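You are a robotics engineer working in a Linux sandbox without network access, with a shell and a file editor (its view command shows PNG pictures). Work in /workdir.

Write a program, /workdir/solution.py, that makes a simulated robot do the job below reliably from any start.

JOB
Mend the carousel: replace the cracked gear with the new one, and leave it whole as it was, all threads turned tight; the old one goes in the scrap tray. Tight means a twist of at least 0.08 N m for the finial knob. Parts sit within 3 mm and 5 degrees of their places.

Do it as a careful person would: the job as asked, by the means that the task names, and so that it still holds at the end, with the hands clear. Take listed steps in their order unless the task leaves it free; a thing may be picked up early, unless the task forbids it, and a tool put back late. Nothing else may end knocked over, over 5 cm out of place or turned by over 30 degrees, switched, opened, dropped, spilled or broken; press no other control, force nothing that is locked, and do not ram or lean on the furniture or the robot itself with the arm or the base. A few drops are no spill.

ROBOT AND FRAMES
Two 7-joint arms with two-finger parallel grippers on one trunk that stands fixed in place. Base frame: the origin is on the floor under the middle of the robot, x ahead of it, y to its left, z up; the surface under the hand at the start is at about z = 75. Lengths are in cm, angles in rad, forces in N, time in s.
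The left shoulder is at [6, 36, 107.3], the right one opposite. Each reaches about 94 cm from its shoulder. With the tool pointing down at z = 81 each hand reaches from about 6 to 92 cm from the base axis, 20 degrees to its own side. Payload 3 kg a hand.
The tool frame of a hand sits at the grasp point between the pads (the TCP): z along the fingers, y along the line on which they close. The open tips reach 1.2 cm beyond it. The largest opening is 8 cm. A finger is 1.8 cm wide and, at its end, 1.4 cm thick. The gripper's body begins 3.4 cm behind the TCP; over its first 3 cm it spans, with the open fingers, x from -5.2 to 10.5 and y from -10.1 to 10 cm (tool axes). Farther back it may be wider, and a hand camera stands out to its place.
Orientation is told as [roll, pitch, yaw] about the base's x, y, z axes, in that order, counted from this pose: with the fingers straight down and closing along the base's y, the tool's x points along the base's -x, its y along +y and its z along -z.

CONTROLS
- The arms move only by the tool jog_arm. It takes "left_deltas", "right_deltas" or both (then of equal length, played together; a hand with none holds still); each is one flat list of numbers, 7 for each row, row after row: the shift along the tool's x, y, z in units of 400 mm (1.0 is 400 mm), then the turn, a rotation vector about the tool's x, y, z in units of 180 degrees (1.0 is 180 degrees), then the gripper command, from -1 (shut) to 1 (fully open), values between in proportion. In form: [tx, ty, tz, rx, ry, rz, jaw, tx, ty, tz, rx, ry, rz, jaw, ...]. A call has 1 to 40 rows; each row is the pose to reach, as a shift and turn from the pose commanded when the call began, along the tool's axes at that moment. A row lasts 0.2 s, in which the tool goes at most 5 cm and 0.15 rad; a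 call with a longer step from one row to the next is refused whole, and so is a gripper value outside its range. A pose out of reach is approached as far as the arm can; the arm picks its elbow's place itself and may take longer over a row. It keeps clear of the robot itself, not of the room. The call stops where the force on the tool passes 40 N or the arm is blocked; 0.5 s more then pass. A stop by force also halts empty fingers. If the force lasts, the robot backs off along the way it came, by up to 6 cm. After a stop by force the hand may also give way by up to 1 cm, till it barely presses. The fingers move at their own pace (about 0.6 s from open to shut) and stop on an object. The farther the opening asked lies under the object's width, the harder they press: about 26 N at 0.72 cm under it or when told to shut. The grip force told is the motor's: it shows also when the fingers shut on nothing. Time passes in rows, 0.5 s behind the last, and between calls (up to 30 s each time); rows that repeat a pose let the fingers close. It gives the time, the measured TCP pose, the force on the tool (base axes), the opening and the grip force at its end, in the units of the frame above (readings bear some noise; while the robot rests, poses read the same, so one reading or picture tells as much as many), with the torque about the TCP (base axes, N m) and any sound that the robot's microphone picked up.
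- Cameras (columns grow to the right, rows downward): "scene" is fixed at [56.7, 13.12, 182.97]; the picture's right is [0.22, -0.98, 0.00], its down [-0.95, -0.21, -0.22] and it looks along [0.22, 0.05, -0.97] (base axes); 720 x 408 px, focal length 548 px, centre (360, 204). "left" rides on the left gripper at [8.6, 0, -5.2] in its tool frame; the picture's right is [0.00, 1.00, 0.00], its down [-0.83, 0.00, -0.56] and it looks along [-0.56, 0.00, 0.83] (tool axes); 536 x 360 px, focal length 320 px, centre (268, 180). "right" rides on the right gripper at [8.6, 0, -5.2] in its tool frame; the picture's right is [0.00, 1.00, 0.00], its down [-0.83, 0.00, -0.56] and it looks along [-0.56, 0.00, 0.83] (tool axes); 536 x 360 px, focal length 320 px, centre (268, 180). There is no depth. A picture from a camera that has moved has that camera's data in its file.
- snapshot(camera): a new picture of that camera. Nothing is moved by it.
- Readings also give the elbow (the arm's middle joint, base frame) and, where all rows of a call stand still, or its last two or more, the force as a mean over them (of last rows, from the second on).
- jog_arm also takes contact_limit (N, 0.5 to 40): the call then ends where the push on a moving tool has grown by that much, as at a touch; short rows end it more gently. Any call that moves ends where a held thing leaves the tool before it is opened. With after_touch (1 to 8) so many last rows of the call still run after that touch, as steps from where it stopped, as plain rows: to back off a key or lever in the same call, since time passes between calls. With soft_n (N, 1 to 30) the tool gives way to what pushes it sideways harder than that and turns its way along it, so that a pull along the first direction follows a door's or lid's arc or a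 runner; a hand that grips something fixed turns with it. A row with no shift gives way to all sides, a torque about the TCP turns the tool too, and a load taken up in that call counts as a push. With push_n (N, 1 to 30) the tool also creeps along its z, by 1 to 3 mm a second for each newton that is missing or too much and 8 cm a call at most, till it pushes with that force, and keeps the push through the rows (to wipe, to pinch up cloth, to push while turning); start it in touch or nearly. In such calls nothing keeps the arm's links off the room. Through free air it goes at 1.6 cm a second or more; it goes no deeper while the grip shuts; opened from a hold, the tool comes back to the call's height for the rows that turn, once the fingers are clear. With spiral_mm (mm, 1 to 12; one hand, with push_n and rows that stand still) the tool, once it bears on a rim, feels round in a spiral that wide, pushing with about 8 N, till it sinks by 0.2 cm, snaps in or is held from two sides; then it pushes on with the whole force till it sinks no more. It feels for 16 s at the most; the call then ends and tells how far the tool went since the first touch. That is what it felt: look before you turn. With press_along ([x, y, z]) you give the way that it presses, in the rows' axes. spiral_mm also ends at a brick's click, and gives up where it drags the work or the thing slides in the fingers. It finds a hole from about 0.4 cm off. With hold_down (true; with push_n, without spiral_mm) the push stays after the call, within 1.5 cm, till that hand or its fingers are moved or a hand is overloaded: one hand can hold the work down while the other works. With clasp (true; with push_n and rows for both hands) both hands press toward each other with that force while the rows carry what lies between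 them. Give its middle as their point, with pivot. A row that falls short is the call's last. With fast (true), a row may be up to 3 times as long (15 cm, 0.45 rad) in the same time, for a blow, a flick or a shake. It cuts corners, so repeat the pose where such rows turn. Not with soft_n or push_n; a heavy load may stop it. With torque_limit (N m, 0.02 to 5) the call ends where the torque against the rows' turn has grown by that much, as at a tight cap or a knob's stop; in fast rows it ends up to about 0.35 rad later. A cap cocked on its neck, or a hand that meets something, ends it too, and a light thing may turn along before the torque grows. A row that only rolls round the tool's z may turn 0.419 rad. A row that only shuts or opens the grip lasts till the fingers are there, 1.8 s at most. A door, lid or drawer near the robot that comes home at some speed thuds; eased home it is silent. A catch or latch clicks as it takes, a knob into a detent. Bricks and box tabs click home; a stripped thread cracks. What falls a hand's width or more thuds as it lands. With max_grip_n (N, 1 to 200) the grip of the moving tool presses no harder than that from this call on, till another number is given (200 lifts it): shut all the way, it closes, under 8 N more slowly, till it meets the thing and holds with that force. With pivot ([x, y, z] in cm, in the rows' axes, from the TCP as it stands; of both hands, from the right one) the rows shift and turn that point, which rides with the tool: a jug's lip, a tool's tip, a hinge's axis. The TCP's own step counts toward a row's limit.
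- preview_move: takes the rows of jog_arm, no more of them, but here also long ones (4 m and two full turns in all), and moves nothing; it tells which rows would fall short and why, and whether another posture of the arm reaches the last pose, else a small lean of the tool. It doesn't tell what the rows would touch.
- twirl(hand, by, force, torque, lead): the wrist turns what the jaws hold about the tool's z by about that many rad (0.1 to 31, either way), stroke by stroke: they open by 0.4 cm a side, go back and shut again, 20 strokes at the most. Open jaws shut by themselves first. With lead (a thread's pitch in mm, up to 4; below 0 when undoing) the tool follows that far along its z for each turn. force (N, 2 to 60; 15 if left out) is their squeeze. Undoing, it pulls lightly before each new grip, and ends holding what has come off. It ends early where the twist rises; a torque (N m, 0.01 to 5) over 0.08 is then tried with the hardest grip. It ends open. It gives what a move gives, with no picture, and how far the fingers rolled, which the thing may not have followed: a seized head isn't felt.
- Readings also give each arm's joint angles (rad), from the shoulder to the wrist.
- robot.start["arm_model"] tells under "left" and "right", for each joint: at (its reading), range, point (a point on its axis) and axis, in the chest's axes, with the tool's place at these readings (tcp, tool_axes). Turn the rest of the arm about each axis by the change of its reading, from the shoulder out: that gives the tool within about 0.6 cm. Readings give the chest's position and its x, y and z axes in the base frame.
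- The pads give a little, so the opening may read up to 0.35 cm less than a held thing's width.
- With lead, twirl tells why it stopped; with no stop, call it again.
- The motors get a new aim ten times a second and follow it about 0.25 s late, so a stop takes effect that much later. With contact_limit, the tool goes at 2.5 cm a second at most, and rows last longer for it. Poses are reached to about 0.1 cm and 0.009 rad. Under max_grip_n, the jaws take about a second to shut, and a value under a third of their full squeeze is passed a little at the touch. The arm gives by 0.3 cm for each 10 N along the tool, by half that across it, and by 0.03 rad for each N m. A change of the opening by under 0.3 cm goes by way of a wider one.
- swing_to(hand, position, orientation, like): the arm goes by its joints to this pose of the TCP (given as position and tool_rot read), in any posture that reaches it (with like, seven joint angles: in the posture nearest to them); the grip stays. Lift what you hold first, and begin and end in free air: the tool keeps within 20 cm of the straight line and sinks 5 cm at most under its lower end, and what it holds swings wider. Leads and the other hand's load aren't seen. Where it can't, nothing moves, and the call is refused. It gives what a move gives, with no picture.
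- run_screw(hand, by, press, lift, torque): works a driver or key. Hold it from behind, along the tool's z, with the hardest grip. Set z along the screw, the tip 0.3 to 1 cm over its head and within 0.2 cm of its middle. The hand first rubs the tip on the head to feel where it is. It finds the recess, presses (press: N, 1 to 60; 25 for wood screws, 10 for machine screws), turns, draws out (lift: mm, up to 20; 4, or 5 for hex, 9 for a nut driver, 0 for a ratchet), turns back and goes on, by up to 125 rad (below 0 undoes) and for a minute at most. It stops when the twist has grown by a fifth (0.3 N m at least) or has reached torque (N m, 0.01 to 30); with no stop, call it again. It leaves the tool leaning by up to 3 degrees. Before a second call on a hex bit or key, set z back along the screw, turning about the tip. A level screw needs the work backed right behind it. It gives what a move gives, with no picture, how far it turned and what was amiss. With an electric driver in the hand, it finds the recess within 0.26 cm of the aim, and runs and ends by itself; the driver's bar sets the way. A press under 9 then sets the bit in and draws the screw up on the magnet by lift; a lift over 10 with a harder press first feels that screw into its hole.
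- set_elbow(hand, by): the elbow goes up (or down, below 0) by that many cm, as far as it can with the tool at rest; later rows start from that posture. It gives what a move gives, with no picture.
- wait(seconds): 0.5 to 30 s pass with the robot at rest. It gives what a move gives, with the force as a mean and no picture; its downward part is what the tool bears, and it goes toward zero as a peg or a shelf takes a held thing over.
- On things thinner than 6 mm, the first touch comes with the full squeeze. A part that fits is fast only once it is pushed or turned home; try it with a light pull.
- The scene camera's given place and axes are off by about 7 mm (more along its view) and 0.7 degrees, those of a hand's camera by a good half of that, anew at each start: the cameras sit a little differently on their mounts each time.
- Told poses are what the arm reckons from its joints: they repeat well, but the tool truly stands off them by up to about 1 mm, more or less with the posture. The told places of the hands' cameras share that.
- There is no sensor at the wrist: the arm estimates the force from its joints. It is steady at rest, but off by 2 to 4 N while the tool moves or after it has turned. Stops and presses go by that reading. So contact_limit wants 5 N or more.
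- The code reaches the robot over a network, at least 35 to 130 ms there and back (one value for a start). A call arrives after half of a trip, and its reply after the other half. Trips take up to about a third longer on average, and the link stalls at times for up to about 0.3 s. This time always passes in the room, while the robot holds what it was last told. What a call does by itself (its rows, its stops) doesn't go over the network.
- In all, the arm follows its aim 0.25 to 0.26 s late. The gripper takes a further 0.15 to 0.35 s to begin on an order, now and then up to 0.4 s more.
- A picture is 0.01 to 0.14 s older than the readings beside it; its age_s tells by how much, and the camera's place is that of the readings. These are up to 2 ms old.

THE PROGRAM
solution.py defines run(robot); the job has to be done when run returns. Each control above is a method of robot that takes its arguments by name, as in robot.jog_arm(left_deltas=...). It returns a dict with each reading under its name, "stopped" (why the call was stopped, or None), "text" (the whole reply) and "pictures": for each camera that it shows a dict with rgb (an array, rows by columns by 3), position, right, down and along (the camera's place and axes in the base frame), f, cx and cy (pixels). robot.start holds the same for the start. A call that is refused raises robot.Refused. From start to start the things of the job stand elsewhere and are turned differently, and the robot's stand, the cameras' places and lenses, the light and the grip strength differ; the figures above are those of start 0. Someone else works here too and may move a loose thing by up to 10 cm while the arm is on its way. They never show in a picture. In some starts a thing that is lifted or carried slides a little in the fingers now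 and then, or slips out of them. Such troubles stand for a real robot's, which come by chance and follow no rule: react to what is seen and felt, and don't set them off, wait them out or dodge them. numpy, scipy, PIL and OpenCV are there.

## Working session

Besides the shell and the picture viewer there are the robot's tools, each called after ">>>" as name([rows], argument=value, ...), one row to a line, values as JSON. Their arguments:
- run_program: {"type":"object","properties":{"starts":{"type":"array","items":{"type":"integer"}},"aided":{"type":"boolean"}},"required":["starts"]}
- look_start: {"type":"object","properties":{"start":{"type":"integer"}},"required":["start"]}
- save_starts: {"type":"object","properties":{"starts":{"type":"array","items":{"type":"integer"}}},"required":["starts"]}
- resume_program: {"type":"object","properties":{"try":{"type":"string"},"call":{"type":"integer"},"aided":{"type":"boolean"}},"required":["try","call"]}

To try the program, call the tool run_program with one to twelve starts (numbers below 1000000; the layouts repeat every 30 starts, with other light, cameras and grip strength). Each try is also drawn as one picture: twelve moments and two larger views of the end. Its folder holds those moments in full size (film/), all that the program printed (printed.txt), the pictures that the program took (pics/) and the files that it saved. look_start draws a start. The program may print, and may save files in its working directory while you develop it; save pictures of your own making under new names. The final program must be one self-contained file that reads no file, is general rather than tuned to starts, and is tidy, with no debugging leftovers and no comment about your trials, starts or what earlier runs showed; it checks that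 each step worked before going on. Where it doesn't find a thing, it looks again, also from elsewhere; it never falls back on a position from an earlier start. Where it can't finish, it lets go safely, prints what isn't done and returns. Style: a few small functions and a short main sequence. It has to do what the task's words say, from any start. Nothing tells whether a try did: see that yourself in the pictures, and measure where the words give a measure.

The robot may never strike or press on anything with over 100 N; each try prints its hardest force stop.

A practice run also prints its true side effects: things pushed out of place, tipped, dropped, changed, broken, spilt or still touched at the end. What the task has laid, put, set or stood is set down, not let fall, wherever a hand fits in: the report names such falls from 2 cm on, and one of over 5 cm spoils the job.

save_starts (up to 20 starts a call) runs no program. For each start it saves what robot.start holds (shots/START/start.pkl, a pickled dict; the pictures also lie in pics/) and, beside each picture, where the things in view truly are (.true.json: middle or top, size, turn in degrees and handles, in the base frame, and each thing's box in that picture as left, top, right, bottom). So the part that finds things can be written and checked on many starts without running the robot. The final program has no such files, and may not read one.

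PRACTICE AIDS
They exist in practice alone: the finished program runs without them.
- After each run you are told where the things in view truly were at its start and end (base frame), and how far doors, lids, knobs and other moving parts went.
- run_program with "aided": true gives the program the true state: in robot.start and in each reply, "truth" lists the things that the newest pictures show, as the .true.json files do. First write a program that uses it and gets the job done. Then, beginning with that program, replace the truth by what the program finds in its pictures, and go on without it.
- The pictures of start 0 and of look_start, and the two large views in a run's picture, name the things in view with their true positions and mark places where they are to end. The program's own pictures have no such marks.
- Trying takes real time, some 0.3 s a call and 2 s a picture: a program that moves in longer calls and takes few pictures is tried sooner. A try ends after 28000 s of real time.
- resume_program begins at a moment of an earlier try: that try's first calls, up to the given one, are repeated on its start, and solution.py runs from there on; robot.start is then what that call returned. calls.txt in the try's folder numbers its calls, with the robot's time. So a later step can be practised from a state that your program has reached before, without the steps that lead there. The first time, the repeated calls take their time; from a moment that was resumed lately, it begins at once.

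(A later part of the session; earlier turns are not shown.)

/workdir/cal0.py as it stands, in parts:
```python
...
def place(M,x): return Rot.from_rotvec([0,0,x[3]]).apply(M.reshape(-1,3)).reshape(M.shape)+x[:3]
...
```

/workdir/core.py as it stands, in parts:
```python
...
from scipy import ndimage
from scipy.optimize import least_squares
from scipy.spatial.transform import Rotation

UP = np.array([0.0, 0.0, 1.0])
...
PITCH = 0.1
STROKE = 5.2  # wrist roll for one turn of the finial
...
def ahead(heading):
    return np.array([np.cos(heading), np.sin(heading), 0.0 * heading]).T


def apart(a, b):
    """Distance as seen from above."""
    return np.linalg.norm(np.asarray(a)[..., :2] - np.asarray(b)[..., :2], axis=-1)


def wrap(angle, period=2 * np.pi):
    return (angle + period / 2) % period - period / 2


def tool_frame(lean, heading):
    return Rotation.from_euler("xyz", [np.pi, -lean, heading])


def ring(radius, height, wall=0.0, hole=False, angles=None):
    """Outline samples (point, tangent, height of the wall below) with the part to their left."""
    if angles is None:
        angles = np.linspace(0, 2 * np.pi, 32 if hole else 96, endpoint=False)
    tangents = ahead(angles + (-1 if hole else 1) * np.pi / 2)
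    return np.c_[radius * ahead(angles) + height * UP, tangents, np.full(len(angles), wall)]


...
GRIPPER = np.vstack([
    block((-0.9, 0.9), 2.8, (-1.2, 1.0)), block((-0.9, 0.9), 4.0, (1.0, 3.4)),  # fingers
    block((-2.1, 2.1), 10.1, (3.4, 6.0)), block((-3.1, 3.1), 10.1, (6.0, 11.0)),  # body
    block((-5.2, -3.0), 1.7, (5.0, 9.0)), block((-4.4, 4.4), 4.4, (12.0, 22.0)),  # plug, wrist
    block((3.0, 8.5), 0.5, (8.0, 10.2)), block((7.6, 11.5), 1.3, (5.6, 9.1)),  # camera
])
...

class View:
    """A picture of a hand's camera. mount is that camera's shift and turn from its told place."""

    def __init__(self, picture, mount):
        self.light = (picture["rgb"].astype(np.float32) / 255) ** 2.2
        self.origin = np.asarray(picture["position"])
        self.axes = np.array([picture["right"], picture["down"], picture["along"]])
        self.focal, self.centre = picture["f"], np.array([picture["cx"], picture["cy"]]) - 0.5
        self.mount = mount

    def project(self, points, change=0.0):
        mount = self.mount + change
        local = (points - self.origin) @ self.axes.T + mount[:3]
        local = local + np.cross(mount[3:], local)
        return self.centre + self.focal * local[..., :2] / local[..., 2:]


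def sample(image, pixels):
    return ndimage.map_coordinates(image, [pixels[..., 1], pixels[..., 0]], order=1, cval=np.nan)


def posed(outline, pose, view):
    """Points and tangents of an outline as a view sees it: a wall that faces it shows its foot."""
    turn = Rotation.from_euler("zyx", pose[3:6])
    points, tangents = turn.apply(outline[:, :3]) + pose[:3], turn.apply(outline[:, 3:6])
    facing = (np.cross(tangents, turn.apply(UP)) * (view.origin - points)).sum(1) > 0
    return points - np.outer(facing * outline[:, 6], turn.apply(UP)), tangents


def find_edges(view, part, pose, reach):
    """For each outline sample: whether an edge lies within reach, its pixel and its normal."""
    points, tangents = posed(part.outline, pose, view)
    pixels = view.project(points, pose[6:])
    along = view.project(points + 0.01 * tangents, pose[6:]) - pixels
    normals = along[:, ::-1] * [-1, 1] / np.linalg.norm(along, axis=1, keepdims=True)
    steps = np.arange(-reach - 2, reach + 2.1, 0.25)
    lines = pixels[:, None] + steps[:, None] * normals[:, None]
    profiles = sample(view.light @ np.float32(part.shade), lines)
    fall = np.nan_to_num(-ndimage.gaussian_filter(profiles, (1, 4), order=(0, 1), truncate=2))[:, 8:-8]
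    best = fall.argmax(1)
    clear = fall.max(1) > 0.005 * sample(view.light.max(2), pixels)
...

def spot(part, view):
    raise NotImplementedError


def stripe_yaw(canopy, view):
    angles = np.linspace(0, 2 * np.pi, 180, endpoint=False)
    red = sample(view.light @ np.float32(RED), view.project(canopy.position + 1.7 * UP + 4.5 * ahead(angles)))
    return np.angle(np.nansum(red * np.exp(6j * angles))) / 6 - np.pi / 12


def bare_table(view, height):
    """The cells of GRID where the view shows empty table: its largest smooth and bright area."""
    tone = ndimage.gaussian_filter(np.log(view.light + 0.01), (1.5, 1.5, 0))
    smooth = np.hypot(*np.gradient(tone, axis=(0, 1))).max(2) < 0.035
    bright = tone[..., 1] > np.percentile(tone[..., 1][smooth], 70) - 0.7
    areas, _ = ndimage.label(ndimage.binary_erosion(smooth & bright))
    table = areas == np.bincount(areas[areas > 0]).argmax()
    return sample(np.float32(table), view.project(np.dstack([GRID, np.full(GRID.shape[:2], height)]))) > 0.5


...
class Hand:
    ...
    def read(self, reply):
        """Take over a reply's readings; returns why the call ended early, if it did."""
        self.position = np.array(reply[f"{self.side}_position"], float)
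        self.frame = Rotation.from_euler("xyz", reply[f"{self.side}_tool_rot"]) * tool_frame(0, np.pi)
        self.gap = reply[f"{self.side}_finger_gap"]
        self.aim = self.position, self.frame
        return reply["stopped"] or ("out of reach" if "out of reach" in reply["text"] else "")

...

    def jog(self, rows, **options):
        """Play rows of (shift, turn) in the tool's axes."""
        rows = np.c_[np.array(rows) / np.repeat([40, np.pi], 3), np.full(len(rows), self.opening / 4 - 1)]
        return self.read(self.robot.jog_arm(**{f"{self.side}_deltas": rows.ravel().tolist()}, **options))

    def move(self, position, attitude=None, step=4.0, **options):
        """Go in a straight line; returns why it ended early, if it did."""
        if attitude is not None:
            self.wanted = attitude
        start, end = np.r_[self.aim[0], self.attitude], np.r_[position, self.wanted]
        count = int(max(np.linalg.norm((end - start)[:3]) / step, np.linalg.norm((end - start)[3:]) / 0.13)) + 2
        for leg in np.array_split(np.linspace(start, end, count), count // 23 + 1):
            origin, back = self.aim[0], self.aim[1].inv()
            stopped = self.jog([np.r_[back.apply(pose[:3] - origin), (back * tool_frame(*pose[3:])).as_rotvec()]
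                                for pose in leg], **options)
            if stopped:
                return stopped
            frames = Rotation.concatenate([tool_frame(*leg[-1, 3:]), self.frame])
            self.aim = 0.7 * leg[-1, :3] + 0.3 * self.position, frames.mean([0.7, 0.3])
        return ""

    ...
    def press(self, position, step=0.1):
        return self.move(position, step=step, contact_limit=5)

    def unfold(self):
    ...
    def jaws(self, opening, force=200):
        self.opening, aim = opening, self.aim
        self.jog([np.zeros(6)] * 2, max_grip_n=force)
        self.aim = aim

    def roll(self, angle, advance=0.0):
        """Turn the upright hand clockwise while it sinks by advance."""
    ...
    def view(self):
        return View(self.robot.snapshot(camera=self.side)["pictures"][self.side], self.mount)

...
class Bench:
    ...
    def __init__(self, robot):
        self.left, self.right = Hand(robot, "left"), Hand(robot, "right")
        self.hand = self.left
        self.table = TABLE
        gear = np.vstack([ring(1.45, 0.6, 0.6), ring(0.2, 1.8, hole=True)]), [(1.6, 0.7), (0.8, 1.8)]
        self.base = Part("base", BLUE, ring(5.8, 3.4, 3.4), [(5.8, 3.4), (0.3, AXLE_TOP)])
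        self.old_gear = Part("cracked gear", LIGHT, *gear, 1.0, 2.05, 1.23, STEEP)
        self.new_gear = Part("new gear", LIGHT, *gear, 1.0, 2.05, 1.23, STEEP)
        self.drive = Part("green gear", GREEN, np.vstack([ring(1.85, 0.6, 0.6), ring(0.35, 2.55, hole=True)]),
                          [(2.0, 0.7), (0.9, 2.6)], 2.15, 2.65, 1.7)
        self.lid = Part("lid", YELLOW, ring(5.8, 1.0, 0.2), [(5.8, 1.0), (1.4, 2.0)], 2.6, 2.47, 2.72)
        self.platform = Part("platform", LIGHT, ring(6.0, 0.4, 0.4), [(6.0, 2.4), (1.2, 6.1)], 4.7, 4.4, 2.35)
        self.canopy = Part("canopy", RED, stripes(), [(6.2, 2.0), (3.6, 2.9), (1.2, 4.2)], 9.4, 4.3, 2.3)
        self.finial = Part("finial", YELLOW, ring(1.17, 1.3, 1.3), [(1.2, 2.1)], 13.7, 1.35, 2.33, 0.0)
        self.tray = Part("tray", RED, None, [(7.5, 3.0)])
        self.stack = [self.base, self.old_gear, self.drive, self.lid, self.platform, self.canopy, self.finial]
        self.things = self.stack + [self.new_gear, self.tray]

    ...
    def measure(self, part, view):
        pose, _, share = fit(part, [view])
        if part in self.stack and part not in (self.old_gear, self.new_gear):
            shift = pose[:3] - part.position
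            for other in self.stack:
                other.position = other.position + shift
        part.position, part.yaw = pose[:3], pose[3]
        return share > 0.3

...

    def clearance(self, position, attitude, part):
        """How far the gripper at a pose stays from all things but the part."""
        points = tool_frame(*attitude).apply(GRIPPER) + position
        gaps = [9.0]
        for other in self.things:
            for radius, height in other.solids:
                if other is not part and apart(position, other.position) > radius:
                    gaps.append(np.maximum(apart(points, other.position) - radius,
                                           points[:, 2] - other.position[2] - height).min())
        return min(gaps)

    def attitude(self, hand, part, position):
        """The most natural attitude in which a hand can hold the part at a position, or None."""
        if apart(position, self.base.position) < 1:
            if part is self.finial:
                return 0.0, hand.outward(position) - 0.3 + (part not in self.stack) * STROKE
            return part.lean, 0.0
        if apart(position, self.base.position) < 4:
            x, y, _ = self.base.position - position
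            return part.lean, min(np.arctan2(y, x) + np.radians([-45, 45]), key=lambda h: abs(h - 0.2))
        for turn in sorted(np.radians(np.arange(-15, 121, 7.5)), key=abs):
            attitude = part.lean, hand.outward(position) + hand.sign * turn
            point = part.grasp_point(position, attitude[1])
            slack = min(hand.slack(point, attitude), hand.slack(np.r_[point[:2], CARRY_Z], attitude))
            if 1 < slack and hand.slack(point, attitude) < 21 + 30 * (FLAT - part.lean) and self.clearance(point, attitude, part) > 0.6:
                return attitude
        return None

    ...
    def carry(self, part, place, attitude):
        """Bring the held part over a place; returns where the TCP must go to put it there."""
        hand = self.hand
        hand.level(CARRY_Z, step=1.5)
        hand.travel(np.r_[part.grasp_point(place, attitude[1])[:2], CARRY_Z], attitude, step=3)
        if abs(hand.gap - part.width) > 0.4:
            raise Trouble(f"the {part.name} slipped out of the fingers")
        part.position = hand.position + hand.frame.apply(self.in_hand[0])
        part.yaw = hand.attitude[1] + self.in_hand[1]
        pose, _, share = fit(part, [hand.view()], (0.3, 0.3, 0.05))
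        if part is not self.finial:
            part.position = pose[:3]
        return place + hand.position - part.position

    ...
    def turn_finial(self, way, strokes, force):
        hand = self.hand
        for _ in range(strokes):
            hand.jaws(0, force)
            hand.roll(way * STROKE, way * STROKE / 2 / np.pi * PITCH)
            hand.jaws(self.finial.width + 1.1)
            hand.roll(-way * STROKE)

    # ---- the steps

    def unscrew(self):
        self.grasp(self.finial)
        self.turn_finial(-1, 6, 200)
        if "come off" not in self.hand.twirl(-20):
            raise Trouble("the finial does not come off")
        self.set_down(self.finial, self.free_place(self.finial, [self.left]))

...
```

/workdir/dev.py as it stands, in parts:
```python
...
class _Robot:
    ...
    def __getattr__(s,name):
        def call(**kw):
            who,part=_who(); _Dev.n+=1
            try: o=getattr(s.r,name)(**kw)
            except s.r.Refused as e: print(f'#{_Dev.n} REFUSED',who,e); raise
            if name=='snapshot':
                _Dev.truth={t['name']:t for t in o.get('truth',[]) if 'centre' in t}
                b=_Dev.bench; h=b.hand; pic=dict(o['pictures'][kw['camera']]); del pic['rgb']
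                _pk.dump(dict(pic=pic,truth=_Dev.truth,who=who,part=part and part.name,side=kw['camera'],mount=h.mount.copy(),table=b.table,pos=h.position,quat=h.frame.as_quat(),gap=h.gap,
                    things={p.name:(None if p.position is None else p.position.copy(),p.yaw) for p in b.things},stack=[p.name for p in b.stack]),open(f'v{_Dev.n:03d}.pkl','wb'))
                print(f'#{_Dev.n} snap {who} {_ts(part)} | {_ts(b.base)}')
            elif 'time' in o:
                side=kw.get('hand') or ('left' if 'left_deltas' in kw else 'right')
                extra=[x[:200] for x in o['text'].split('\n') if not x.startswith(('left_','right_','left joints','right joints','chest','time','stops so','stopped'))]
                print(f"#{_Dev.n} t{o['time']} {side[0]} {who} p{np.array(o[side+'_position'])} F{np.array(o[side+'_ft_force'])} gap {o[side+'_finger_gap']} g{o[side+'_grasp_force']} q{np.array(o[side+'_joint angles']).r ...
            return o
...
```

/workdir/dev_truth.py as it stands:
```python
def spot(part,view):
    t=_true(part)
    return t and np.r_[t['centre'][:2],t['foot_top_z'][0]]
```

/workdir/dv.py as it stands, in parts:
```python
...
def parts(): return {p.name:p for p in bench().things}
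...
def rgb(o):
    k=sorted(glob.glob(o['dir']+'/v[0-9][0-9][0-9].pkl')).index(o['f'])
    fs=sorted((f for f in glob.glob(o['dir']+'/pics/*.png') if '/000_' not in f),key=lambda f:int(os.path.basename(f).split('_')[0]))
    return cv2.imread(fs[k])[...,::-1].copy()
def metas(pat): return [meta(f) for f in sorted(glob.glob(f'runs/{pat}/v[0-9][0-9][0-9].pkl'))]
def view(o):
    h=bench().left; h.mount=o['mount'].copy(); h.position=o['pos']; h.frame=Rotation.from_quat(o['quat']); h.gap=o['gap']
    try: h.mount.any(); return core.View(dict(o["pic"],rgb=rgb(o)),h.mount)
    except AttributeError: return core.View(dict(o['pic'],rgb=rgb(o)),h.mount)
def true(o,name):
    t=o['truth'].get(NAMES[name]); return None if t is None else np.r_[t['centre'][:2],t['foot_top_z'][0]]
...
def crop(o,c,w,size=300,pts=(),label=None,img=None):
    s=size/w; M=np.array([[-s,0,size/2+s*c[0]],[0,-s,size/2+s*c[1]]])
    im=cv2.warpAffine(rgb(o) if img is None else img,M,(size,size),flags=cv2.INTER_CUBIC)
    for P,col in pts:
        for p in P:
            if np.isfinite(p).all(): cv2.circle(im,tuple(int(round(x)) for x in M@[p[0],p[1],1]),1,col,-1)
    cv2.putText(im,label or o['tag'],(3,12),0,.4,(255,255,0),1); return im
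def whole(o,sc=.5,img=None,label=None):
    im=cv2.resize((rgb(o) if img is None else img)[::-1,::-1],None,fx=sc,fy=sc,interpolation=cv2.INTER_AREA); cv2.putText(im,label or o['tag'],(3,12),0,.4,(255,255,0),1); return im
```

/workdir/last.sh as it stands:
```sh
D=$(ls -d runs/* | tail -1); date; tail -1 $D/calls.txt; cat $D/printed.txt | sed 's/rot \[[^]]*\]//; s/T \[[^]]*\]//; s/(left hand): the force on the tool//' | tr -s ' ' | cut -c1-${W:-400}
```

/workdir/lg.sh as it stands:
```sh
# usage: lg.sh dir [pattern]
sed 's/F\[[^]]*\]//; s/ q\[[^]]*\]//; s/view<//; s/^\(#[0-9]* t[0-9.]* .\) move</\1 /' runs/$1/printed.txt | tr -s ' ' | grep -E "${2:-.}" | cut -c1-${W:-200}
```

View /workdir/pics/a.png

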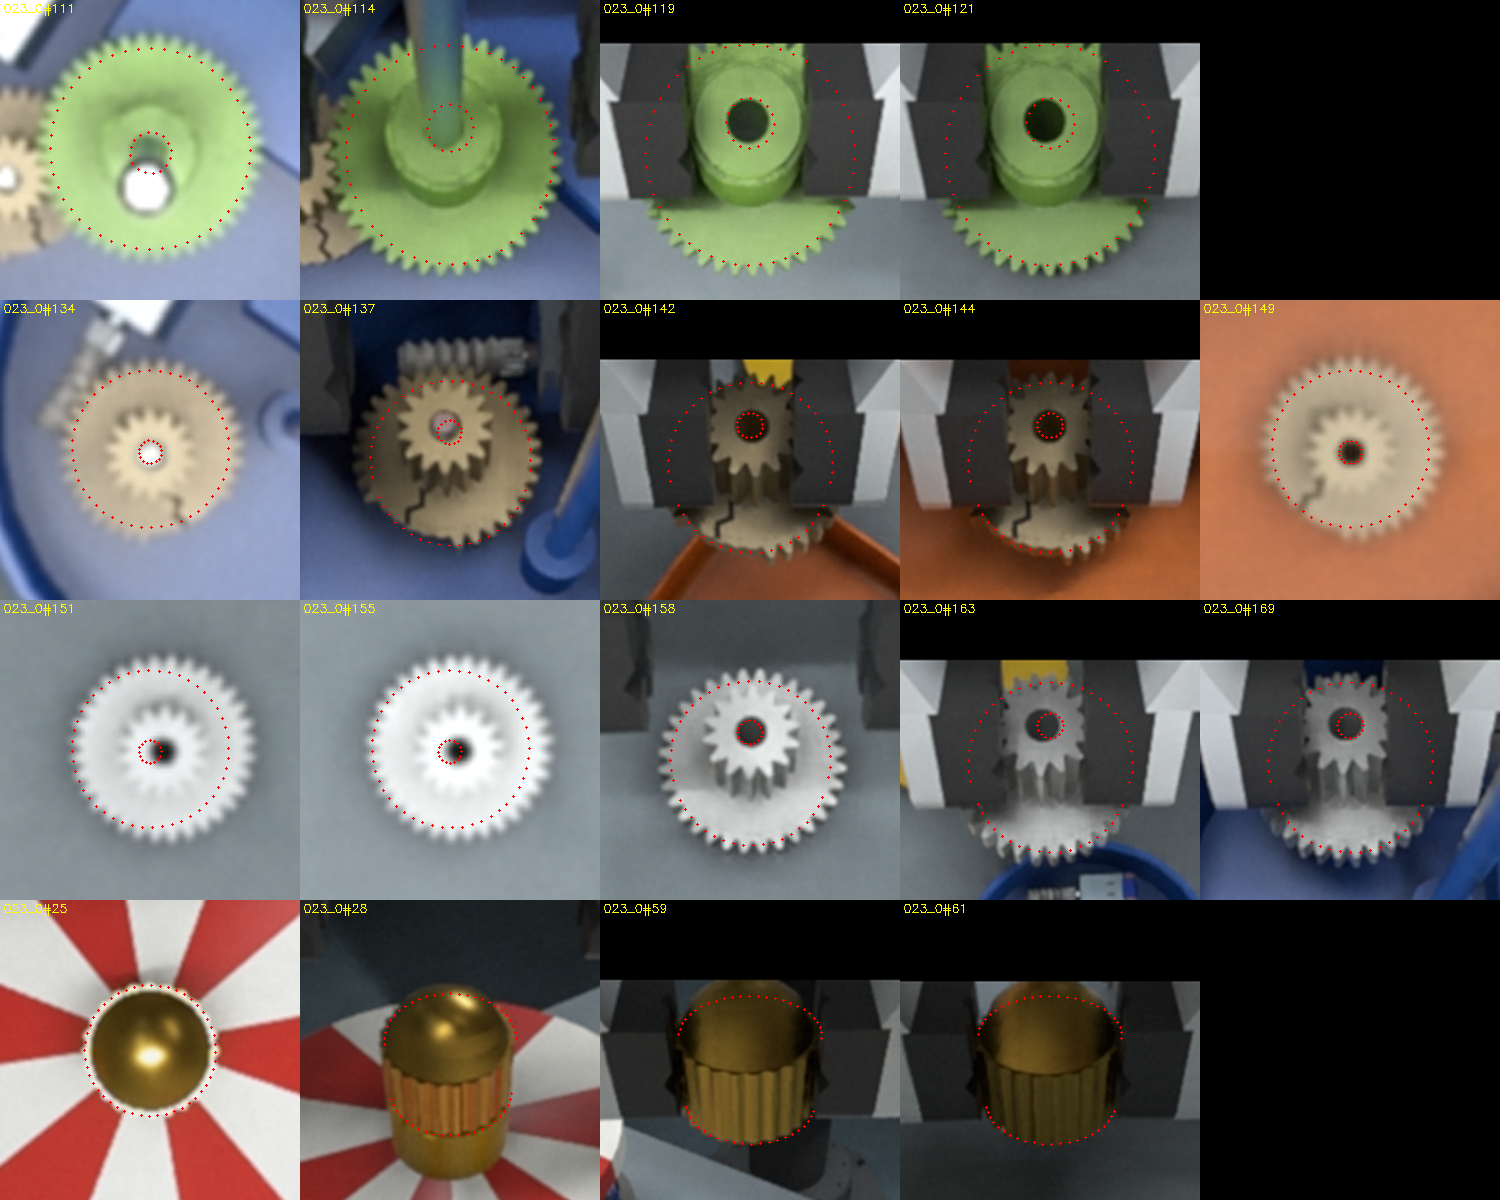

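```bash
cd /workdir; python - <<'E'
s=open('core.py').read()
def rep(a,b,n=1):
    global s
    assert s.count(a)>=1,a
    s=s.replace(a,b)
def between(a,b,new):
    global s
    i=s.index(a); j=s.index(b,i); s=s[:i]+new+s[j:]
rep("from scipy.optimize import least_squares\n","")
between('class View:','def spot(','''class View:
    """A picture of a hand's camera in linear light, with the fingers blanked out."""

    def __init__(self, picture, hand):
        self.origin = np.asarray(picture["position"])
        self.axes = np.array([picture["right"], picture["down"], picture["along"]])
        self.focal, self.centre = picture["f"], np.array([picture["cx"], picture["cy"]]) - 0.5
        self.mount = hand.mount
        self.light = (picture["rgb"].astype(np.float32) / 255) ** 2.2
        for side in (-1, 1):
            finger = [[x, side * (hand.gap / 2 + y), z] for x in (-1, 1)
                      for y, z in ((0, 1.3), (1.6, 1.3), (2.8, -2.5), (0, -2.5))]
            corners = self.project(hand.position + hand.frame.apply(finger))
            cv2.fillConvexPoly(self.light, cv2.convexHull(np.int32(corners)), [np.nan] * 3)

    def project(self, points, change=0.0):
        """Pixels of points. The mount is the camera's shift and turn from its told place."""
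        mount = self.mount + change
        local = (points - self.origin) @ self.axes.T + mount[:3]
        local = local + np.cross(mount[3:], local)
        return self.centre + self.focal * local[..., :2] / local[..., 2:]

    def trace(self, outline, pose):
        """Pixels and outward normals of an outline. A wall that faces the camera shows its foot."""
        turn = Rotation.from_euler("zyx", pose[3:6])
        points, tangents, axis = turn.apply(outline[:, :3]) + pose[:3], turn.apply(outline[:, 3:6]), turn.apply(UP)
        facing = (np.cross(tangents, axis) * (self.origin - points)).sum(1) > 0
        points -= np.outer(facing * outline[:, 6], axis)
        pixels = self.project(points, pose[6:])
        along = self.project(points + 0.01 * tangents, pose[6:]) - pixels
        return pixels, along[:, ::-1] * [-1, 1] / np.linalg.norm(along, axis=1, keepdims=True)


def sample(image, pixels):
    return ndimage.map_coordinates(image, [pixels[..., 1], pixels[..., 0]], order=1, cval=np.nan)


def find_edges(view, part, pose, spread, reach):
    """For each visible outline sample: how it moves with each unknown, and how far off an edge is."""
    pixels, normals = view.trace(part.outline, pose)
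    slopes = [((view.trace(part.outline, pose + 1e-5 * step)[0] - pixels) * normals).sum(1) * 1e5
              for step in np.diag(spread)]
    steps = np.arange(-reach - 2, reach + 2.1, 0.25)
    profiles = sample(view.light @ np.float32(part.shade), pixels[:, None] + steps[:, None] * normals[:, None])
    fall = -ndimage.gaussian_filter(profiles, (1, 4), order=(0, 1), truncate=2)[:, 8:-8]
    visible, fall = np.isfinite(fall[:, 4 * reach]), np.nan_to_num(fall)
    offsets = steps[8 + fall.argmax(1)]
    found = (fall.max(1) > 0.005 * sample(view.light.max(2), pixels)) & (abs(offsets) < reach)
    return np.transpose(slopes + [np.where(found, offsets, 1e3)])[visible]


def fit(part, views, shift=(1, 1, 0), tilt=0.0, mount=(0, 0)):
    """Fit a part's outline to the views. The arguments tell how far each unknown may be off.

    Returns its pose (position, yaw, two tilts), the change of the camera's mount and the share
    of the visible outline that lies on edges.
    """
    start = np.r_[part.position, part.yaw, np.zeros(8)]
    spread = np.r_[shift, 0.2 * (part.name == "canopy"), tilt, tilt, np.repeat(mount, 3)]
    unknown = np.zeros(12)
    for reach in (14, 9, 6, 4, 3):
        edges = np.vstack([find_edges(view, part, start + spread * unknown, spread, reach) for view in views])
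        slopes, offsets, step = edges[:, :-1], edges[:, -1], np.zeros(12)
        for _ in range(5):
            weighted = slopes.T / (1 + ((offsets - slopes @ step) * 3 / reach) ** 2) ** 2
            step = np.linalg.solve(weighted @ slopes + np.eye(12), weighted @ offsets - unknown)
        unknown += step
    pose = start + spread * unknown
    return pose[:6], pose[6:], (abs(offsets - slopes @ step) < 2).sum() / max(len(offsets), 30)


''')
rep("tone = ndimage.gaussian_filter(np.log(view.light + 0.01)","tone = ndimage.gaussian_filter(np.log(np.nan_to_num(view.light) + 0.01)")
rep('''            if stopped:
                return stopped
            frames''','''            if stopped:
                return stopped
            frames''')
rep('''        return self.move(position, step=step, contact_limit=5)
''','''        """Sink to a position until something is touched."""
        stopped = self.move(position, step=step, contact_limit=5)
        if stopped:
            self.aim = np.r_[position[:2], self.position[2]], tool_frame(*self.wanted)
        return stopped
''')
rep('''        return View(self.robot.snapshot(camera=self.side)["pictures"][self.side], self.mount)''','''        self.robot.wait(seconds=0.5)
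        return View(self.robot.snapshot(camera=self.side)["pictures"][self.side], self)''')
rep('''        self.robot.wait(seconds=0.5)
''','''        aim = self.aim
        self.read(self.robot.wait(seconds=0.5))
        self.aim = aim
''')
rep("ring(1.45, 0.6, 0.6), ring(0.2, 1.8, hole=True)]), [(1.6, 0.7)","ring(1.57, 0.6), ring(0.22, 1.8, hole=True)]), [(1.7, 0.7)")
rep("ring(1.85, 0.6, 0.6), ring(0.35, 2.55","ring(1.96, 0.6), ring(0.32, 2.55")
rep('''        points = tool_frame(*attitude).apply(GRIPPER) + position
        gaps''','''        points, sizes = hand.body(position, attitude)
        gaps''')
rep('''                    gaps.append(np.maximum(apart(points, other.position) - radius,
                                           points[:, 2] - other.position[2] - height).min())''','''                    beside, above = apart(points, other.position) - radius, points[:, 2] - other.position[2] - height
                    gaps.append((np.hypot(beside.clip(0), above.clip(0)) - sizes).min())''')
rep("def clearance(self, position,","def clearance(self, hand, position,")
rep("self.clearance(point,","self.clearance(hand, point,")
rep('''    def jog(self''','''    def body(self, position, attitude):
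        """Balls (centres, radii) round the gripper, and round the wrist however the elbow stands."""
        frame = tool_frame(*attitude)
        root = position - 20.7 * frame.apply(UP)
        inward = (self.shoulder - root) / np.linalg.norm(self.shoulder - root)
        x, y, _ = frame.inv().apply(inward)
        wrists = root + 8.8 * frame.apply(ahead(np.arctan2(y, x) + np.linspace(-1, 1, 5)))
        centres = np.vstack([position + frame.apply(GRIPPER), wrists, wrists + 8 * inward])
        return centres, np.r_[np.zeros(len(GRIPPER)), np.full(10, 6.5)]

    def jog(self''')
rep('''        pose, _, share = fit(part, [view])
''','''        if part is self.canopy:
            part.yaw += wrap(stripe_yaw(part, view) - part.yaw, np.pi / 3)
        pose, _, share = fit(part, [view])
''')
rep("fit(part, [hand.view()], (0.3, 0.3, 0.05))","fit(part, [hand.view()], (0.1, 0.1, 0))")
rep('''            hand.jaws(0, force)
            hand.roll(way * STROKE, way * STROKE / 2 / np.pi * PITCH)
            hand.jaws(self.finial.width + 1.1)
            hand.roll(-way * STROKE)
''','''            hand.jaws(0, force)
            hand.roll(0, 0.15)
            hand.roll(way * STROKE, way * STROKE / 2 / np.pi * PITCH)
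            hand.jaws(self.finial.width + 1.1)
            hand.roll(-way * STROKE, -0.15)
            hand.view()
''')
rep("self.turn_finial(-1, 6, 200)","self.turn_finial(-1, 7, 200)")
open('core.py','w').write(s)
s=open('dv.py').read()
i=s.index("    try: h.mount"); j=s.index("def true")
s=s[:i]+"    return core.View(dict(o['pic'],rgb=rgb(o)),h)\n"+s[j:]
s=s.replace("M=np.array([[-s,0,size/2+s*c[0]],[0,-s,size/2+s*c[1]]])","M=np.array([[s,0,size/2-s*c[0]],[0,s,size/2-s*c[1]]])").replace("img)[::-1,::-1],None","img),None")
open('dv.py','w').write(s)
s=open('dev.py').read()
s=s.replace("elif 'time' in o:","elif 'time' in o and name!='wait':").replace("o['stopped'][:150]","o['stopped'].split(';')[0][:150]")
open('dev.py','w').write(s)
E
cat > t2.py <<'E'
from dv import *
import time
P=parts()
for o in metas(sys.argv[1]):
    if o['part'] and o['part']!='tray' and true(o,o['part']) is not None:
        p=P[o['part']]; v=view(o); t=true(o,p.name); p.position=t+[.08,.04,0]
        if p.name=='canopy': p.yaw=stripe_yaw(p,v)
        t0=time.time(); r=fit(p,[v]); print(o['tag'],o['who'][5:25],p.name,(r[0][:2]-t[:2]),'%.2f'%r[2],'%.2f'%(time.time()-t0))
E
python t2.py 023_start0 | grep gear; cat core.py dev.py dev_truth.py > solution.py
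```

```text
023_0#111 look<locate<grasp green gear [0.07 0.04] 0.93 0.09
023_0#114 grasp<take_off green gear [0.13 0.  ] 0.71 0.08
023_0#119 carry<set_down<take_ green gear [0.05 0.01] 0.66 0.08
023_0#121 set_down<take_off green gear [ 0.05 -0.05] 0.74 0.08
023_0#130 look<locate<swap_gea cracked gear [0.11 0.08] 0.90 0.09
023_0#132 look<locate<swap_gea cracked gear [0.12 0.1 ] 0.91 0.09
023_0#134 look<locate<grasp cracked gear [0.11 0.06] 0.93 0.09
023_0#137 grasp<swap_gears cracked gear [-0.   -0.04] 0.67 0.09
023_0#142 carry<set_down<swap_ cracked gear [0.11 0.13] 0.56 0.08
023_0#144 set_down<swap_gears cracked gear [0.08 0.08] 0.60 0.08
023_0#149 look<locate<swap_gea cracked gear [0.08 0.08] 0.99 0.09
023_0#151 look<locate<swap_gea new gear [0.08 0.27] 1.00 0.09
023_0#155 look<locate<grasp new gear [0.06 0.2 ] 1.00 0.09
023_0#158 grasp<put_on<swap_ge new gear [0.01 0.09] 0.70 0.08
023_0#163 carry<put_on<swap_ge new gear [0.14 0.  ] 0.34 0.08
023_0#169 put_on<swap_gears new gear [0.09 0.02] 0.70 0.08
```

>>> run_program(starts=[0,19,27,1,2,8,15,29], aided=true)

```text
start 0: the program ran to its end; ended at 373 s after 232 calls; force stops 0; side effects: ca gear is still touched; picture: runs/024_start0/film.png
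truly, at the start (base frame, cm): carousel base middle [75.5, 21.3, 82.2], turned -57.0 degrees; base lid middle [75.5, 21.3, 78.6], turned -57.0 degrees; car platform middle [75.5, 21.3, 82.8], turned -57.0 degrees; striped canopy middle [75.5, 21.3, 86.5], turned -57.0 degrees; new gear middle [70.8, 35.1, 75.9], turned -169.0 degrees; finial knob middle [75.5, 21.3, 89.8], turned -57.0 degrees; scrap tray top [81.7, -6.0, 75.4], turned -65.0 degrees; scrap tray middle [81.7, -6.0, 76.5], turned -65.0 degrees
truly, at the end (base frame, cm): carousel base middle [75.6, 21.4, 82.2], turned -55.0 degrees; green drive gear middle [75.4, 41.5, 76.3], turned -46.0 degrees; base lid middle [71.0, 5.9, 76.0], turned -72.0 degrees; car platform middle [91.5, 30.5, 78.1], turned -74.0 degrees; striped canopy middle [89.4, 7.9, 77.1], turned -51.0 degrees; new gear middle [71.4, 32.4, 94.6], turned -163.0 degrees; finial knob middle [78.9, 35.9, 76.1], turned -77.0 degrees; cracked gear middle [81.6, -6.0, 76.3], turned -116.0 degrees; scrap tray top [81.7, -6.0, 75.4], turned -65.0 degrees; leaflet middle [108.9, 39.0, 88.3], turned -83.0 degrees; scrap tray middle [81.7, -6.0, 76.5], turned -65.0 degrees

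start 19: the program ran to its end; ended at 410 s after 249 calls; force stops 1, the hardest at 40 N; side effects: none; picture: runs/024_start19/film.png
truly, at the start (base frame, cm): carousel base middle [79.5, 7.9, 82.2], turned -109.0 degrees; base lid middle [79.5, 7.9, 78.6], turned -109.0 degrees; car platform middle [79.5, 7.9, 82.8], turned -109.0 degrees; striped canopy middle [79.5, 7.9, 86.5], turned -109.0 degrees; new gear middle [87.0, -7.7, 75.9], turned -175.0 degrees; finial knob middle [79.5, 7.9, 89.8], turned -109.0 degrees; scrap tray top [70.7, -13.5, 75.4], turned -78.0 degrees; scrap tray middle [70.7, -13.5, 76.5], turned -78.0 degrees
truly, at the end (base frame, cm): carousel base middle [79.4, 8.0, 82.2], turned -100.0 degrees; green drive gear middle [89.1, 20.0, 76.3], turned -96.0 degrees; base lid middle [78.2, 40.6, 76.0], turned -97.0 degrees; car platform middle [90.6, 33.6, 78.1], turned -101.0 degrees; striped canopy middle [70.6, 29.0, 77.1], turned -53.0 degrees; new gear middle [87.0, -7.8, 75.9], turned -177.0 degrees; finial knob middle [82.3, 22.8, 76.1], turned -117.0 degrees; cracked gear middle [70.8, -13.5, 76.3], turned -125.0 degrees; scrap tray top [70.7, -13.5, 75.4], turned -78.0 degrees

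start 27: the program ran to its end; ended at 500 s after 324 calls; force stops 0; side effects: none; picture: runs/024_start27/film.png
truly, at the start (base frame, cm): carousel base middle [67.9, 26.0, 82.2], turned -43.0 degrees; base lid middle [67.9, 26.0, 78.6], turned -43.0 degrees; car platform middle [67.9, 26.0, 82.8], turned -43.0 degrees; striped canopy middle [67.9, 26.0, 86.5], turned -43.0 degrees; new gear middle [85.7, 18.2, 75.9], turned -50.0 degrees; finial knob middle [67.9, 26.0, 89.8], turned -43.0 degrees; scrap tray top [78.3, -1.9, 75.4], turned -79.0 degrees
truly, at the end (base frame, cm): carousel base middle [67.8, 26.0, 82.2], turned -42.0 degrees; green drive gear middle [67.9, 26.1, 78.4], turned -42.0 degrees; base lid middle [67.8, 26.1, 78.6], turned 24.0 degrees; car platform middle [66.2, 47.7, 78.1], turned 44.0 degrees; striped canopy middle [77.1, 39.6, 77.1], turned -16.0 degrees; finial knob middle [77.9, 15.1, 76.1], turned -107.0 degrees; cracked gear middle [78.4, -1.9, 76.3], turned -115.0 degrees; scrap tray top [78.3, -1.9, 75.4], turned -79.0 degrees

start 1: the program ran to its end; ended at 272 s after 168 calls; force stops 0; side effects: none; picture: runs/024_start1/film.png
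truly, at the start (base frame, cm): carousel base middle [84.8, 22.1, 82.2], turned -122.0 degrees; base lid middle [84.8, 22.1, 78.6], turned -122.0 degrees; car platform middle [84.8, 22.1, 82.8], turned -122.0 degrees; striped canopy middle [84.8, 22.1, 86.5], turned -122.0 degrees; new gear middle [71.6, 44.0, 75.9], turned -139.0 degrees; finial knob middle [84.8, 22.1, 89.8], turned -122.0 degrees; scrap tray top [80.1, -1.4, 75.4], turned -72.0 degrees
truly, at the end (base frame, cm): carousel base middle [84.8, 22.0, 82.2], turned -121.0 degrees; green drive gear middle [84.7, 22.1, 78.4], turned -120.0 degrees; base lid middle [84.8, 22.0, 78.6], turned -125.0 degrees; car platform middle [84.9, 51.1, 78.1], turned -111.0 degrees; striped canopy middle [89.5, 38.2, 77.1], turned -135.0 degrees; new gear middle [71.6, 44.0, 75.9], turned -139.0 degrees; finial knob middle [72.1, 14.1, 76.1], turned 178.0 degrees; scrap tray top [80.1, -1.4, 75.4], turned -72.0 degrees

start 2: the program ran to its end; ended at 396 s after 240 calls; force stops 1, the hardest at 40 N; side effects: none; picture: runs/024_start2/film.png
truly, at the start (base frame, cm): carousel base middle [69.0, 5.4, 82.2], turned -135.0 degrees; base lid middle [69.0, 5.4, 78.6], turned -135.0 degrees; car platform middle [69.0, 5.4, 82.8], turned -135.0 degrees; striped canopy middle [69.0, 5.4, 86.5], turned -135.0 degrees; new gear middle [81.1, 4.2, 75.9], turned -137.0 degrees; finial knob middle [69.0, 5.4, 89.8], turned -135.0 degrees; scrap tray top [73.8, -14.6, 75.4], turned -82.0 degrees; leaflet middle [97.3, 21.9, 88.3], turned -92.0 degrees; scrap tray middle [73.8, -14.6, 76.5], turned -82.0 degrees
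truly, at the end (base frame, cm): carousel base middle [68.9, 5.0, 82.2], turned -134.0 degrees; green drive gear middle [64.1, -24.5, 76.3], turned 172.0 degrees; base lid middle [65.6, 42.3, 76.0], turned -54.0 degrees; car platform middle [73.6, 31.1, 78.1], turned -109.0 degrees; striped canopy middle [79.0, 18.4, 77.1], turned -112.0 degrees; new gear middle [81.1, 4.2, 75.9], turned -137.0 degrees; finial knob middle [65.6, 20.0, 76.1], turned 161.0 degrees; cracked gear middle [73.7, -14.5, 76.3], turned 151.0 degrees; scrap tray top [73.8, -14.6, 75.4], turned -82.0 degrees

start 8: the program ran to its end; ended at 368 s after 216 calls; force stops 0; side effects: ca worn was dropped, not set down; picture: runs/024_start8/film.png
truly, at the start (base frame, cm): carousel base middle [75.4, 0.6, 82.2], turned -152.0 degrees; base lid middle [75.4, 0.6, 78.6], turned -152.0 degrees; car platform middle [75.4, 0.6, 82.8], turned -152.0 degrees; striped canopy middle [75.4, 0.6, 86.5], turned -152.0 degrees; new gear middle [77.0, 14.1, 75.9], turned 146.0 degrees; finial knob middle [75.4, 0.6, 89.8], turned -152.0 degrees; scrap tray top [74.8, -21.4, 75.4], turned -115.0 degrees; scrap tray middle [74.8, -21.4, 76.5], turned -115.0 degrees
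truly, at the end (base frame, cm): carousel base middle [75.3, 0.8, 82.2], turned -129.0 degrees; green drive gear middle [65.5, -10.9, 76.3], turned -169.0 degrees; base lid middle [66.1, 38.1, 76.0], turned -52.0 degrees; car platform middle [78.9, 33.1, 78.1], turned -133.0 degrees; striped canopy middle [67.5, 24.5, 77.1], turned -73.0 degrees; new gear middle [77.0, 14.1, 75.9], turned 146.0 degrees; finial knob middle [64.5, 10.9, 76.1], turned -14.0 degrees; cracked gear middle [72.6, 0.5, 76.9], turned -129.0 degrees; scrap tray top [74.8, -21.4, 75.4], turned -115.0 degrees

start 15: the program ran to its end; ended at 488 s after 299 calls; force stops 0; side effects: none; picture: runs/024_start15/film.png
truly, at the start (base frame, cm): carousel base middle [77.6, 28.7, 82.2], turned -20.0 degrees; base lid middle [77.6, 28.7, 78.6], turned -20.0 degrees; car platform middle [77.6, 28.7, 82.8], turned -20.0 degrees; striped canopy middle [77.6, 28.7, 86.5], turned -20.0 degrees; new gear middle [78.2, 46.5, 75.9], turned -143.0 degrees; finial knob middle [77.6, 28.7, 89.8], turned -20.0 degrees; scrap tray top [83.8, 5.5, 75.4], turned -100.0 degrees; scrap tray middle [83.8, 5.5, 76.5], turned -100.0 degrees
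truly, at the end (base frame, cm): carousel base middle [77.7, 29.0, 82.2], turned -6.0 degrees; green drive gear middle [77.7, 28.9, 78.4], turned -54.0 degrees; base lid middle [70.4, -4.1, 76.0], turned -39.0 degrees; car platform middle [70.9, 58.0, 78.1], turned 12.0 degrees; striped canopy middle [70.9, 13.9, 77.1], turned -26.0 degrees; new gear middle [79.4, 26.8, 76.9], turned -71.0 degrees; finial knob middle [69.0, 41.0, 76.1], turned -81.0 degrees; cracked gear middle [83.7, 5.4, 76.3], turned -110.0 degrees; scrap tray top [83.8, 5.5, 75.4], turned -100.0 degrees

start 29: the program ran to its end; ended at 421 s after 263 calls; force stops 0; side effects: none; picture: runs/024_start29/film.png
truly, at the start (base frame, cm): carousel base middle [76.3, 10.9, 82.2], turned -40.0 degrees; base lid middle [76.3, 10.9, 78.6], turned -40.0 degrees; car platform middle [76.3, 10.9, 82.8], turned -40.0 degrees; striped canopy middle [76.3, 10.9, 86.5], turned -40.0 degrees; new gear middle [62.9, 20.9, 75.9], turned -51.0 degrees; finial knob middle [76.3, 10.9, 89.8], turned -40.0 degrees; scrap tray top [73.7, -12.1, 75.4], turned -128.0 degrees; scrap tray middle [73.7, -12.1, 76.5], turned -128.0 degrees
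truly, at the end (base frame, cm): carousel base middle [76.0, 10.9, 82.2], turned -40.0 degrees; green drive gear middle [84.5, -3.5, 76.3], turned -41.0 degrees; base lid middle [79.2, 40.6, 76.0], turned -41.0 degrees; car platform middle [67.1, 34.1, 78.1], turned 36.0 degrees; striped canopy middle [79.6, 27.0, 77.1], turned -51.0 degrees; new gear middle [76.2, 8.2, 76.9], turned -14.0 degrees; finial knob middle [66.5, -0.4, 76.1], turned -69.0 degrees; cracked gear middle [73.8, -12.1, 76.3], turned -121.0 degrees; scrap tray top [73.7, -12.1, 75.4], turned -128.0 degrees
```

```bash
cd /workdir; for s in 0 19 27 1 2 8 15 29; do echo "== $s"; sh lg.sh 024_start$s | sed 's/stopped in row//; s/the force on the tool//; s/| base.*//' | grep -B${B:-7} -m1 -E "carousel is|Error" | cut -c1-190; done
```

```text
== 0
== 19
 fit new gear [86.89 -7.78 74.95] d [-0.11 -0.08 0. ] ang [0. 0. 0.] share 1.00 err [-0.11 -0.08]
#230 t378.7 r travel<grasp<relay p[86.78 -7.8 93.53] gap 2.79 g0.0 
#231 t380.7 r grasp<relay<swap_gears p[86.74 -7.82 80.34] gap 2.79 g0.1 
#233 snap grasp<relay<swap_gears new gear true [87.0, -7.7] foot 75.0 y-175 t0 
 fit new gear [86.96 -7.82 74.95] d [ 0.07 -0.03 0. ] ang [0. 0. 0.] share 0.59 err [-0.04 -0.12]
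#234 t384.6 r grasp<relay<swap_gears p[86.88 -7.89 77.02] gap 2.79 g0.1 
#235 t386.1 r jaws<grasp<relay<swap_gears p[86.9 -7.91 77.05] gap 1.22 g26.4 
The carousel is not mended: there is no room for the new gear.
== 27
 fit lid [67.83 25.87 92.84] d [ 0.09 -0.15 0. ] ang [64.7 0. 0. ] share 1.00 err [-0.07 -0.13]
#304 t475.0 l put_on<refit p[67.71 25.88 82.3 ] gap 2.74 g28.1 
#305 t476.4 l settle<put_on<refit p[67.66 25.88 81.87] gap 2.74 g28.0 
#306 t477.3 l settle<put_on<refit p[67.66 25.92 81.84] gap 2.74 g28.1 
#308 snap put_on<refit lid true [67.9, 25.9] foot 79.3 y23 t0 
#309 t481.4 l press<put_on<refit p[67.66 25.9 80.86] gap 2.74 g28.2 
#310 t483.8 l press<put_on<refit p[67.62 25.98 80.5 ] gap 2.74 g28.1 STOP  9 (left hand):  changed by as much as was asked 
The carousel is not mended: the lid does not go home.
== 1
#150 snap grasp<take_off lid true [84.7, 22.0] foot 77.6 y-121 t0 
 fit lid [84.7 21.92 77.55] d [-0.09 -0.01 0. ] ang [0. 0. 0.] share 1.00 err [-0. -0.08]
#151 t247.6 l grasp<take_off p[84.51 21.91 80.04] gap 4.2 g0.1 
#152 t249.4 l jaws<grasp<take_off p[84.51 21.92 80.03] gap 2.69 g40.6 
#153 t252.3 l level<carry<set_down p[84.51 21.99 92.8 ] gap 0.0 g31.9 STOP  12 (left hand): the held thing left the tool 
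#154 t253.2 l level<travel<carry p[84.52 21.93 93.41] gap 0.0 g31.6 
#155 t255.5 l travel<carry<set_down p[70.37 28.3 95.53] gap 0.0 g31.4 
The carousel is not mended: the lid slipped out of the fingers.
== 2
#221 snap look<use<swap_gears 
#222 t371.2 r travel<look<use p[65. 3.83 93.54] gap 8.01 g0.0 
#224 snap look<use<swap_gears 
 fit base [68.87 4.89 75.03] d [0. 0. 0.] ang [0. 0. 0.] share 1.00 err [-0.03 -0.11] mount [0.14 0.22 0.14] [-0.38 -0.52 0.07]
#225 t374.2 r travel<look<locate p[77.07 3.13 93.48] gap 8.01 g0.0 
#227 snap look<locate<grasp new gear true [81.1, 4.2] foot 75.0 y-137 t0 
 fit new gear [81.06 4.12 75.03] d [-0.04 -0.08 0. ] ang [0. 0. 0.] share 1.00 err [-0.04 -0.08]
The carousel is not mended: the new gear cannot be grasped.
== 8
 fit cracked gear [72.55 0.39 75.91] d [-0.05 -0.01 0. ] ang [0. 0. 0.] share 1.00 err [-0.05 -0.01]
#197 t338.7 l travel<grasp<relay p[72.48 0.3 93.43] gap 2.75 g0.0 
#198 t340.5 l grasp<relay<swap_gears p[72.5 0.31 81.3 ] gap 2.75 g0.2 
#200 snap grasp<relay<swap_gears cracked gear true [72.6, 0.4] foot 76.0 y-128 t0 
 fit cracked gear [72.59 0.5 75.91] d [0.03 0.12 0. ] ang [0. 0. 0.] share 0.69 err [-0.01 0.1 ]
#201 t344.2 l grasp<relay<swap_gears p[72.54 0.38 78.1 ] gap 2.75 g0.0 
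#202 t345.5 l jaws<grasp<relay<swap_gears p[72.54 0.37 78.07] gap 1.2 g44.2 
The carousel is not mended: there is no room for the cracked gear.
== 15
#278 t454.8 l settle<put_on<refit p[77.63 28.82 92.22] gap 1.72 g24.5 
#279 t455.8 l settle<put_on<refit p[77.69 28.88 92.15] gap 1.72 g24.7 
#281 snap put_on<refit green gear true [77.7, 28.9] foot 89.0 y-44 t1 
#282 t459.9 l press<put_on<refit p[77.69 28.9 91.19] gap 1.72 g24.8 
#283 t463.5 l press<put_on<refit p[77.69 28.89 85.71] gap 1.72 g24.4 
#284 t466.9 l press<put_on<refit p[77.69 28.89 80.27] gap 1.72 g25.0 
#285 t468.6 l press<put_on<refit p[77.66 28.88 80.28] gap 1.72 g24.9 STOP  5 (left hand):  changed by as much as was asked 
The carousel is not mended: the green gear does not go home.
== 29
 fit new gear [76.07 8.27 76. ] d [-0.13 0.07 0. ] ang [37.1 0. 0. ] share 0.98 err [-0.13 0.07]
#245 t399.5 l travel<look<locate p[72.27 11.83 93.49] gap 7.97 g0.0 
#247 snap look<locate<refit base true [76.0, 10.9] foot 75.0 y-40 t0 
 fit base [75.92 10.9 75. ] d [-0.08 -0. 0. ] ang [0. 0. 0.] share 1.00 err [-0.08 -0. ]
#248 t402.5 l travel<look<locate p[80.62 -2.54 93.57] gap 7.97 g0.0 
#250 snap look<locate<grasp green gear true [84.5, -3.5] foot 75.0 y-41 t0 
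 fit green gear [84.32 -3.56 75. ] d [-0.18 -0.06 0. ] ang [-4. 0. 0.] share 1.00 err [-0.18 -0.06]
The carousel is not mended: the green gear cannot be grasped.
```

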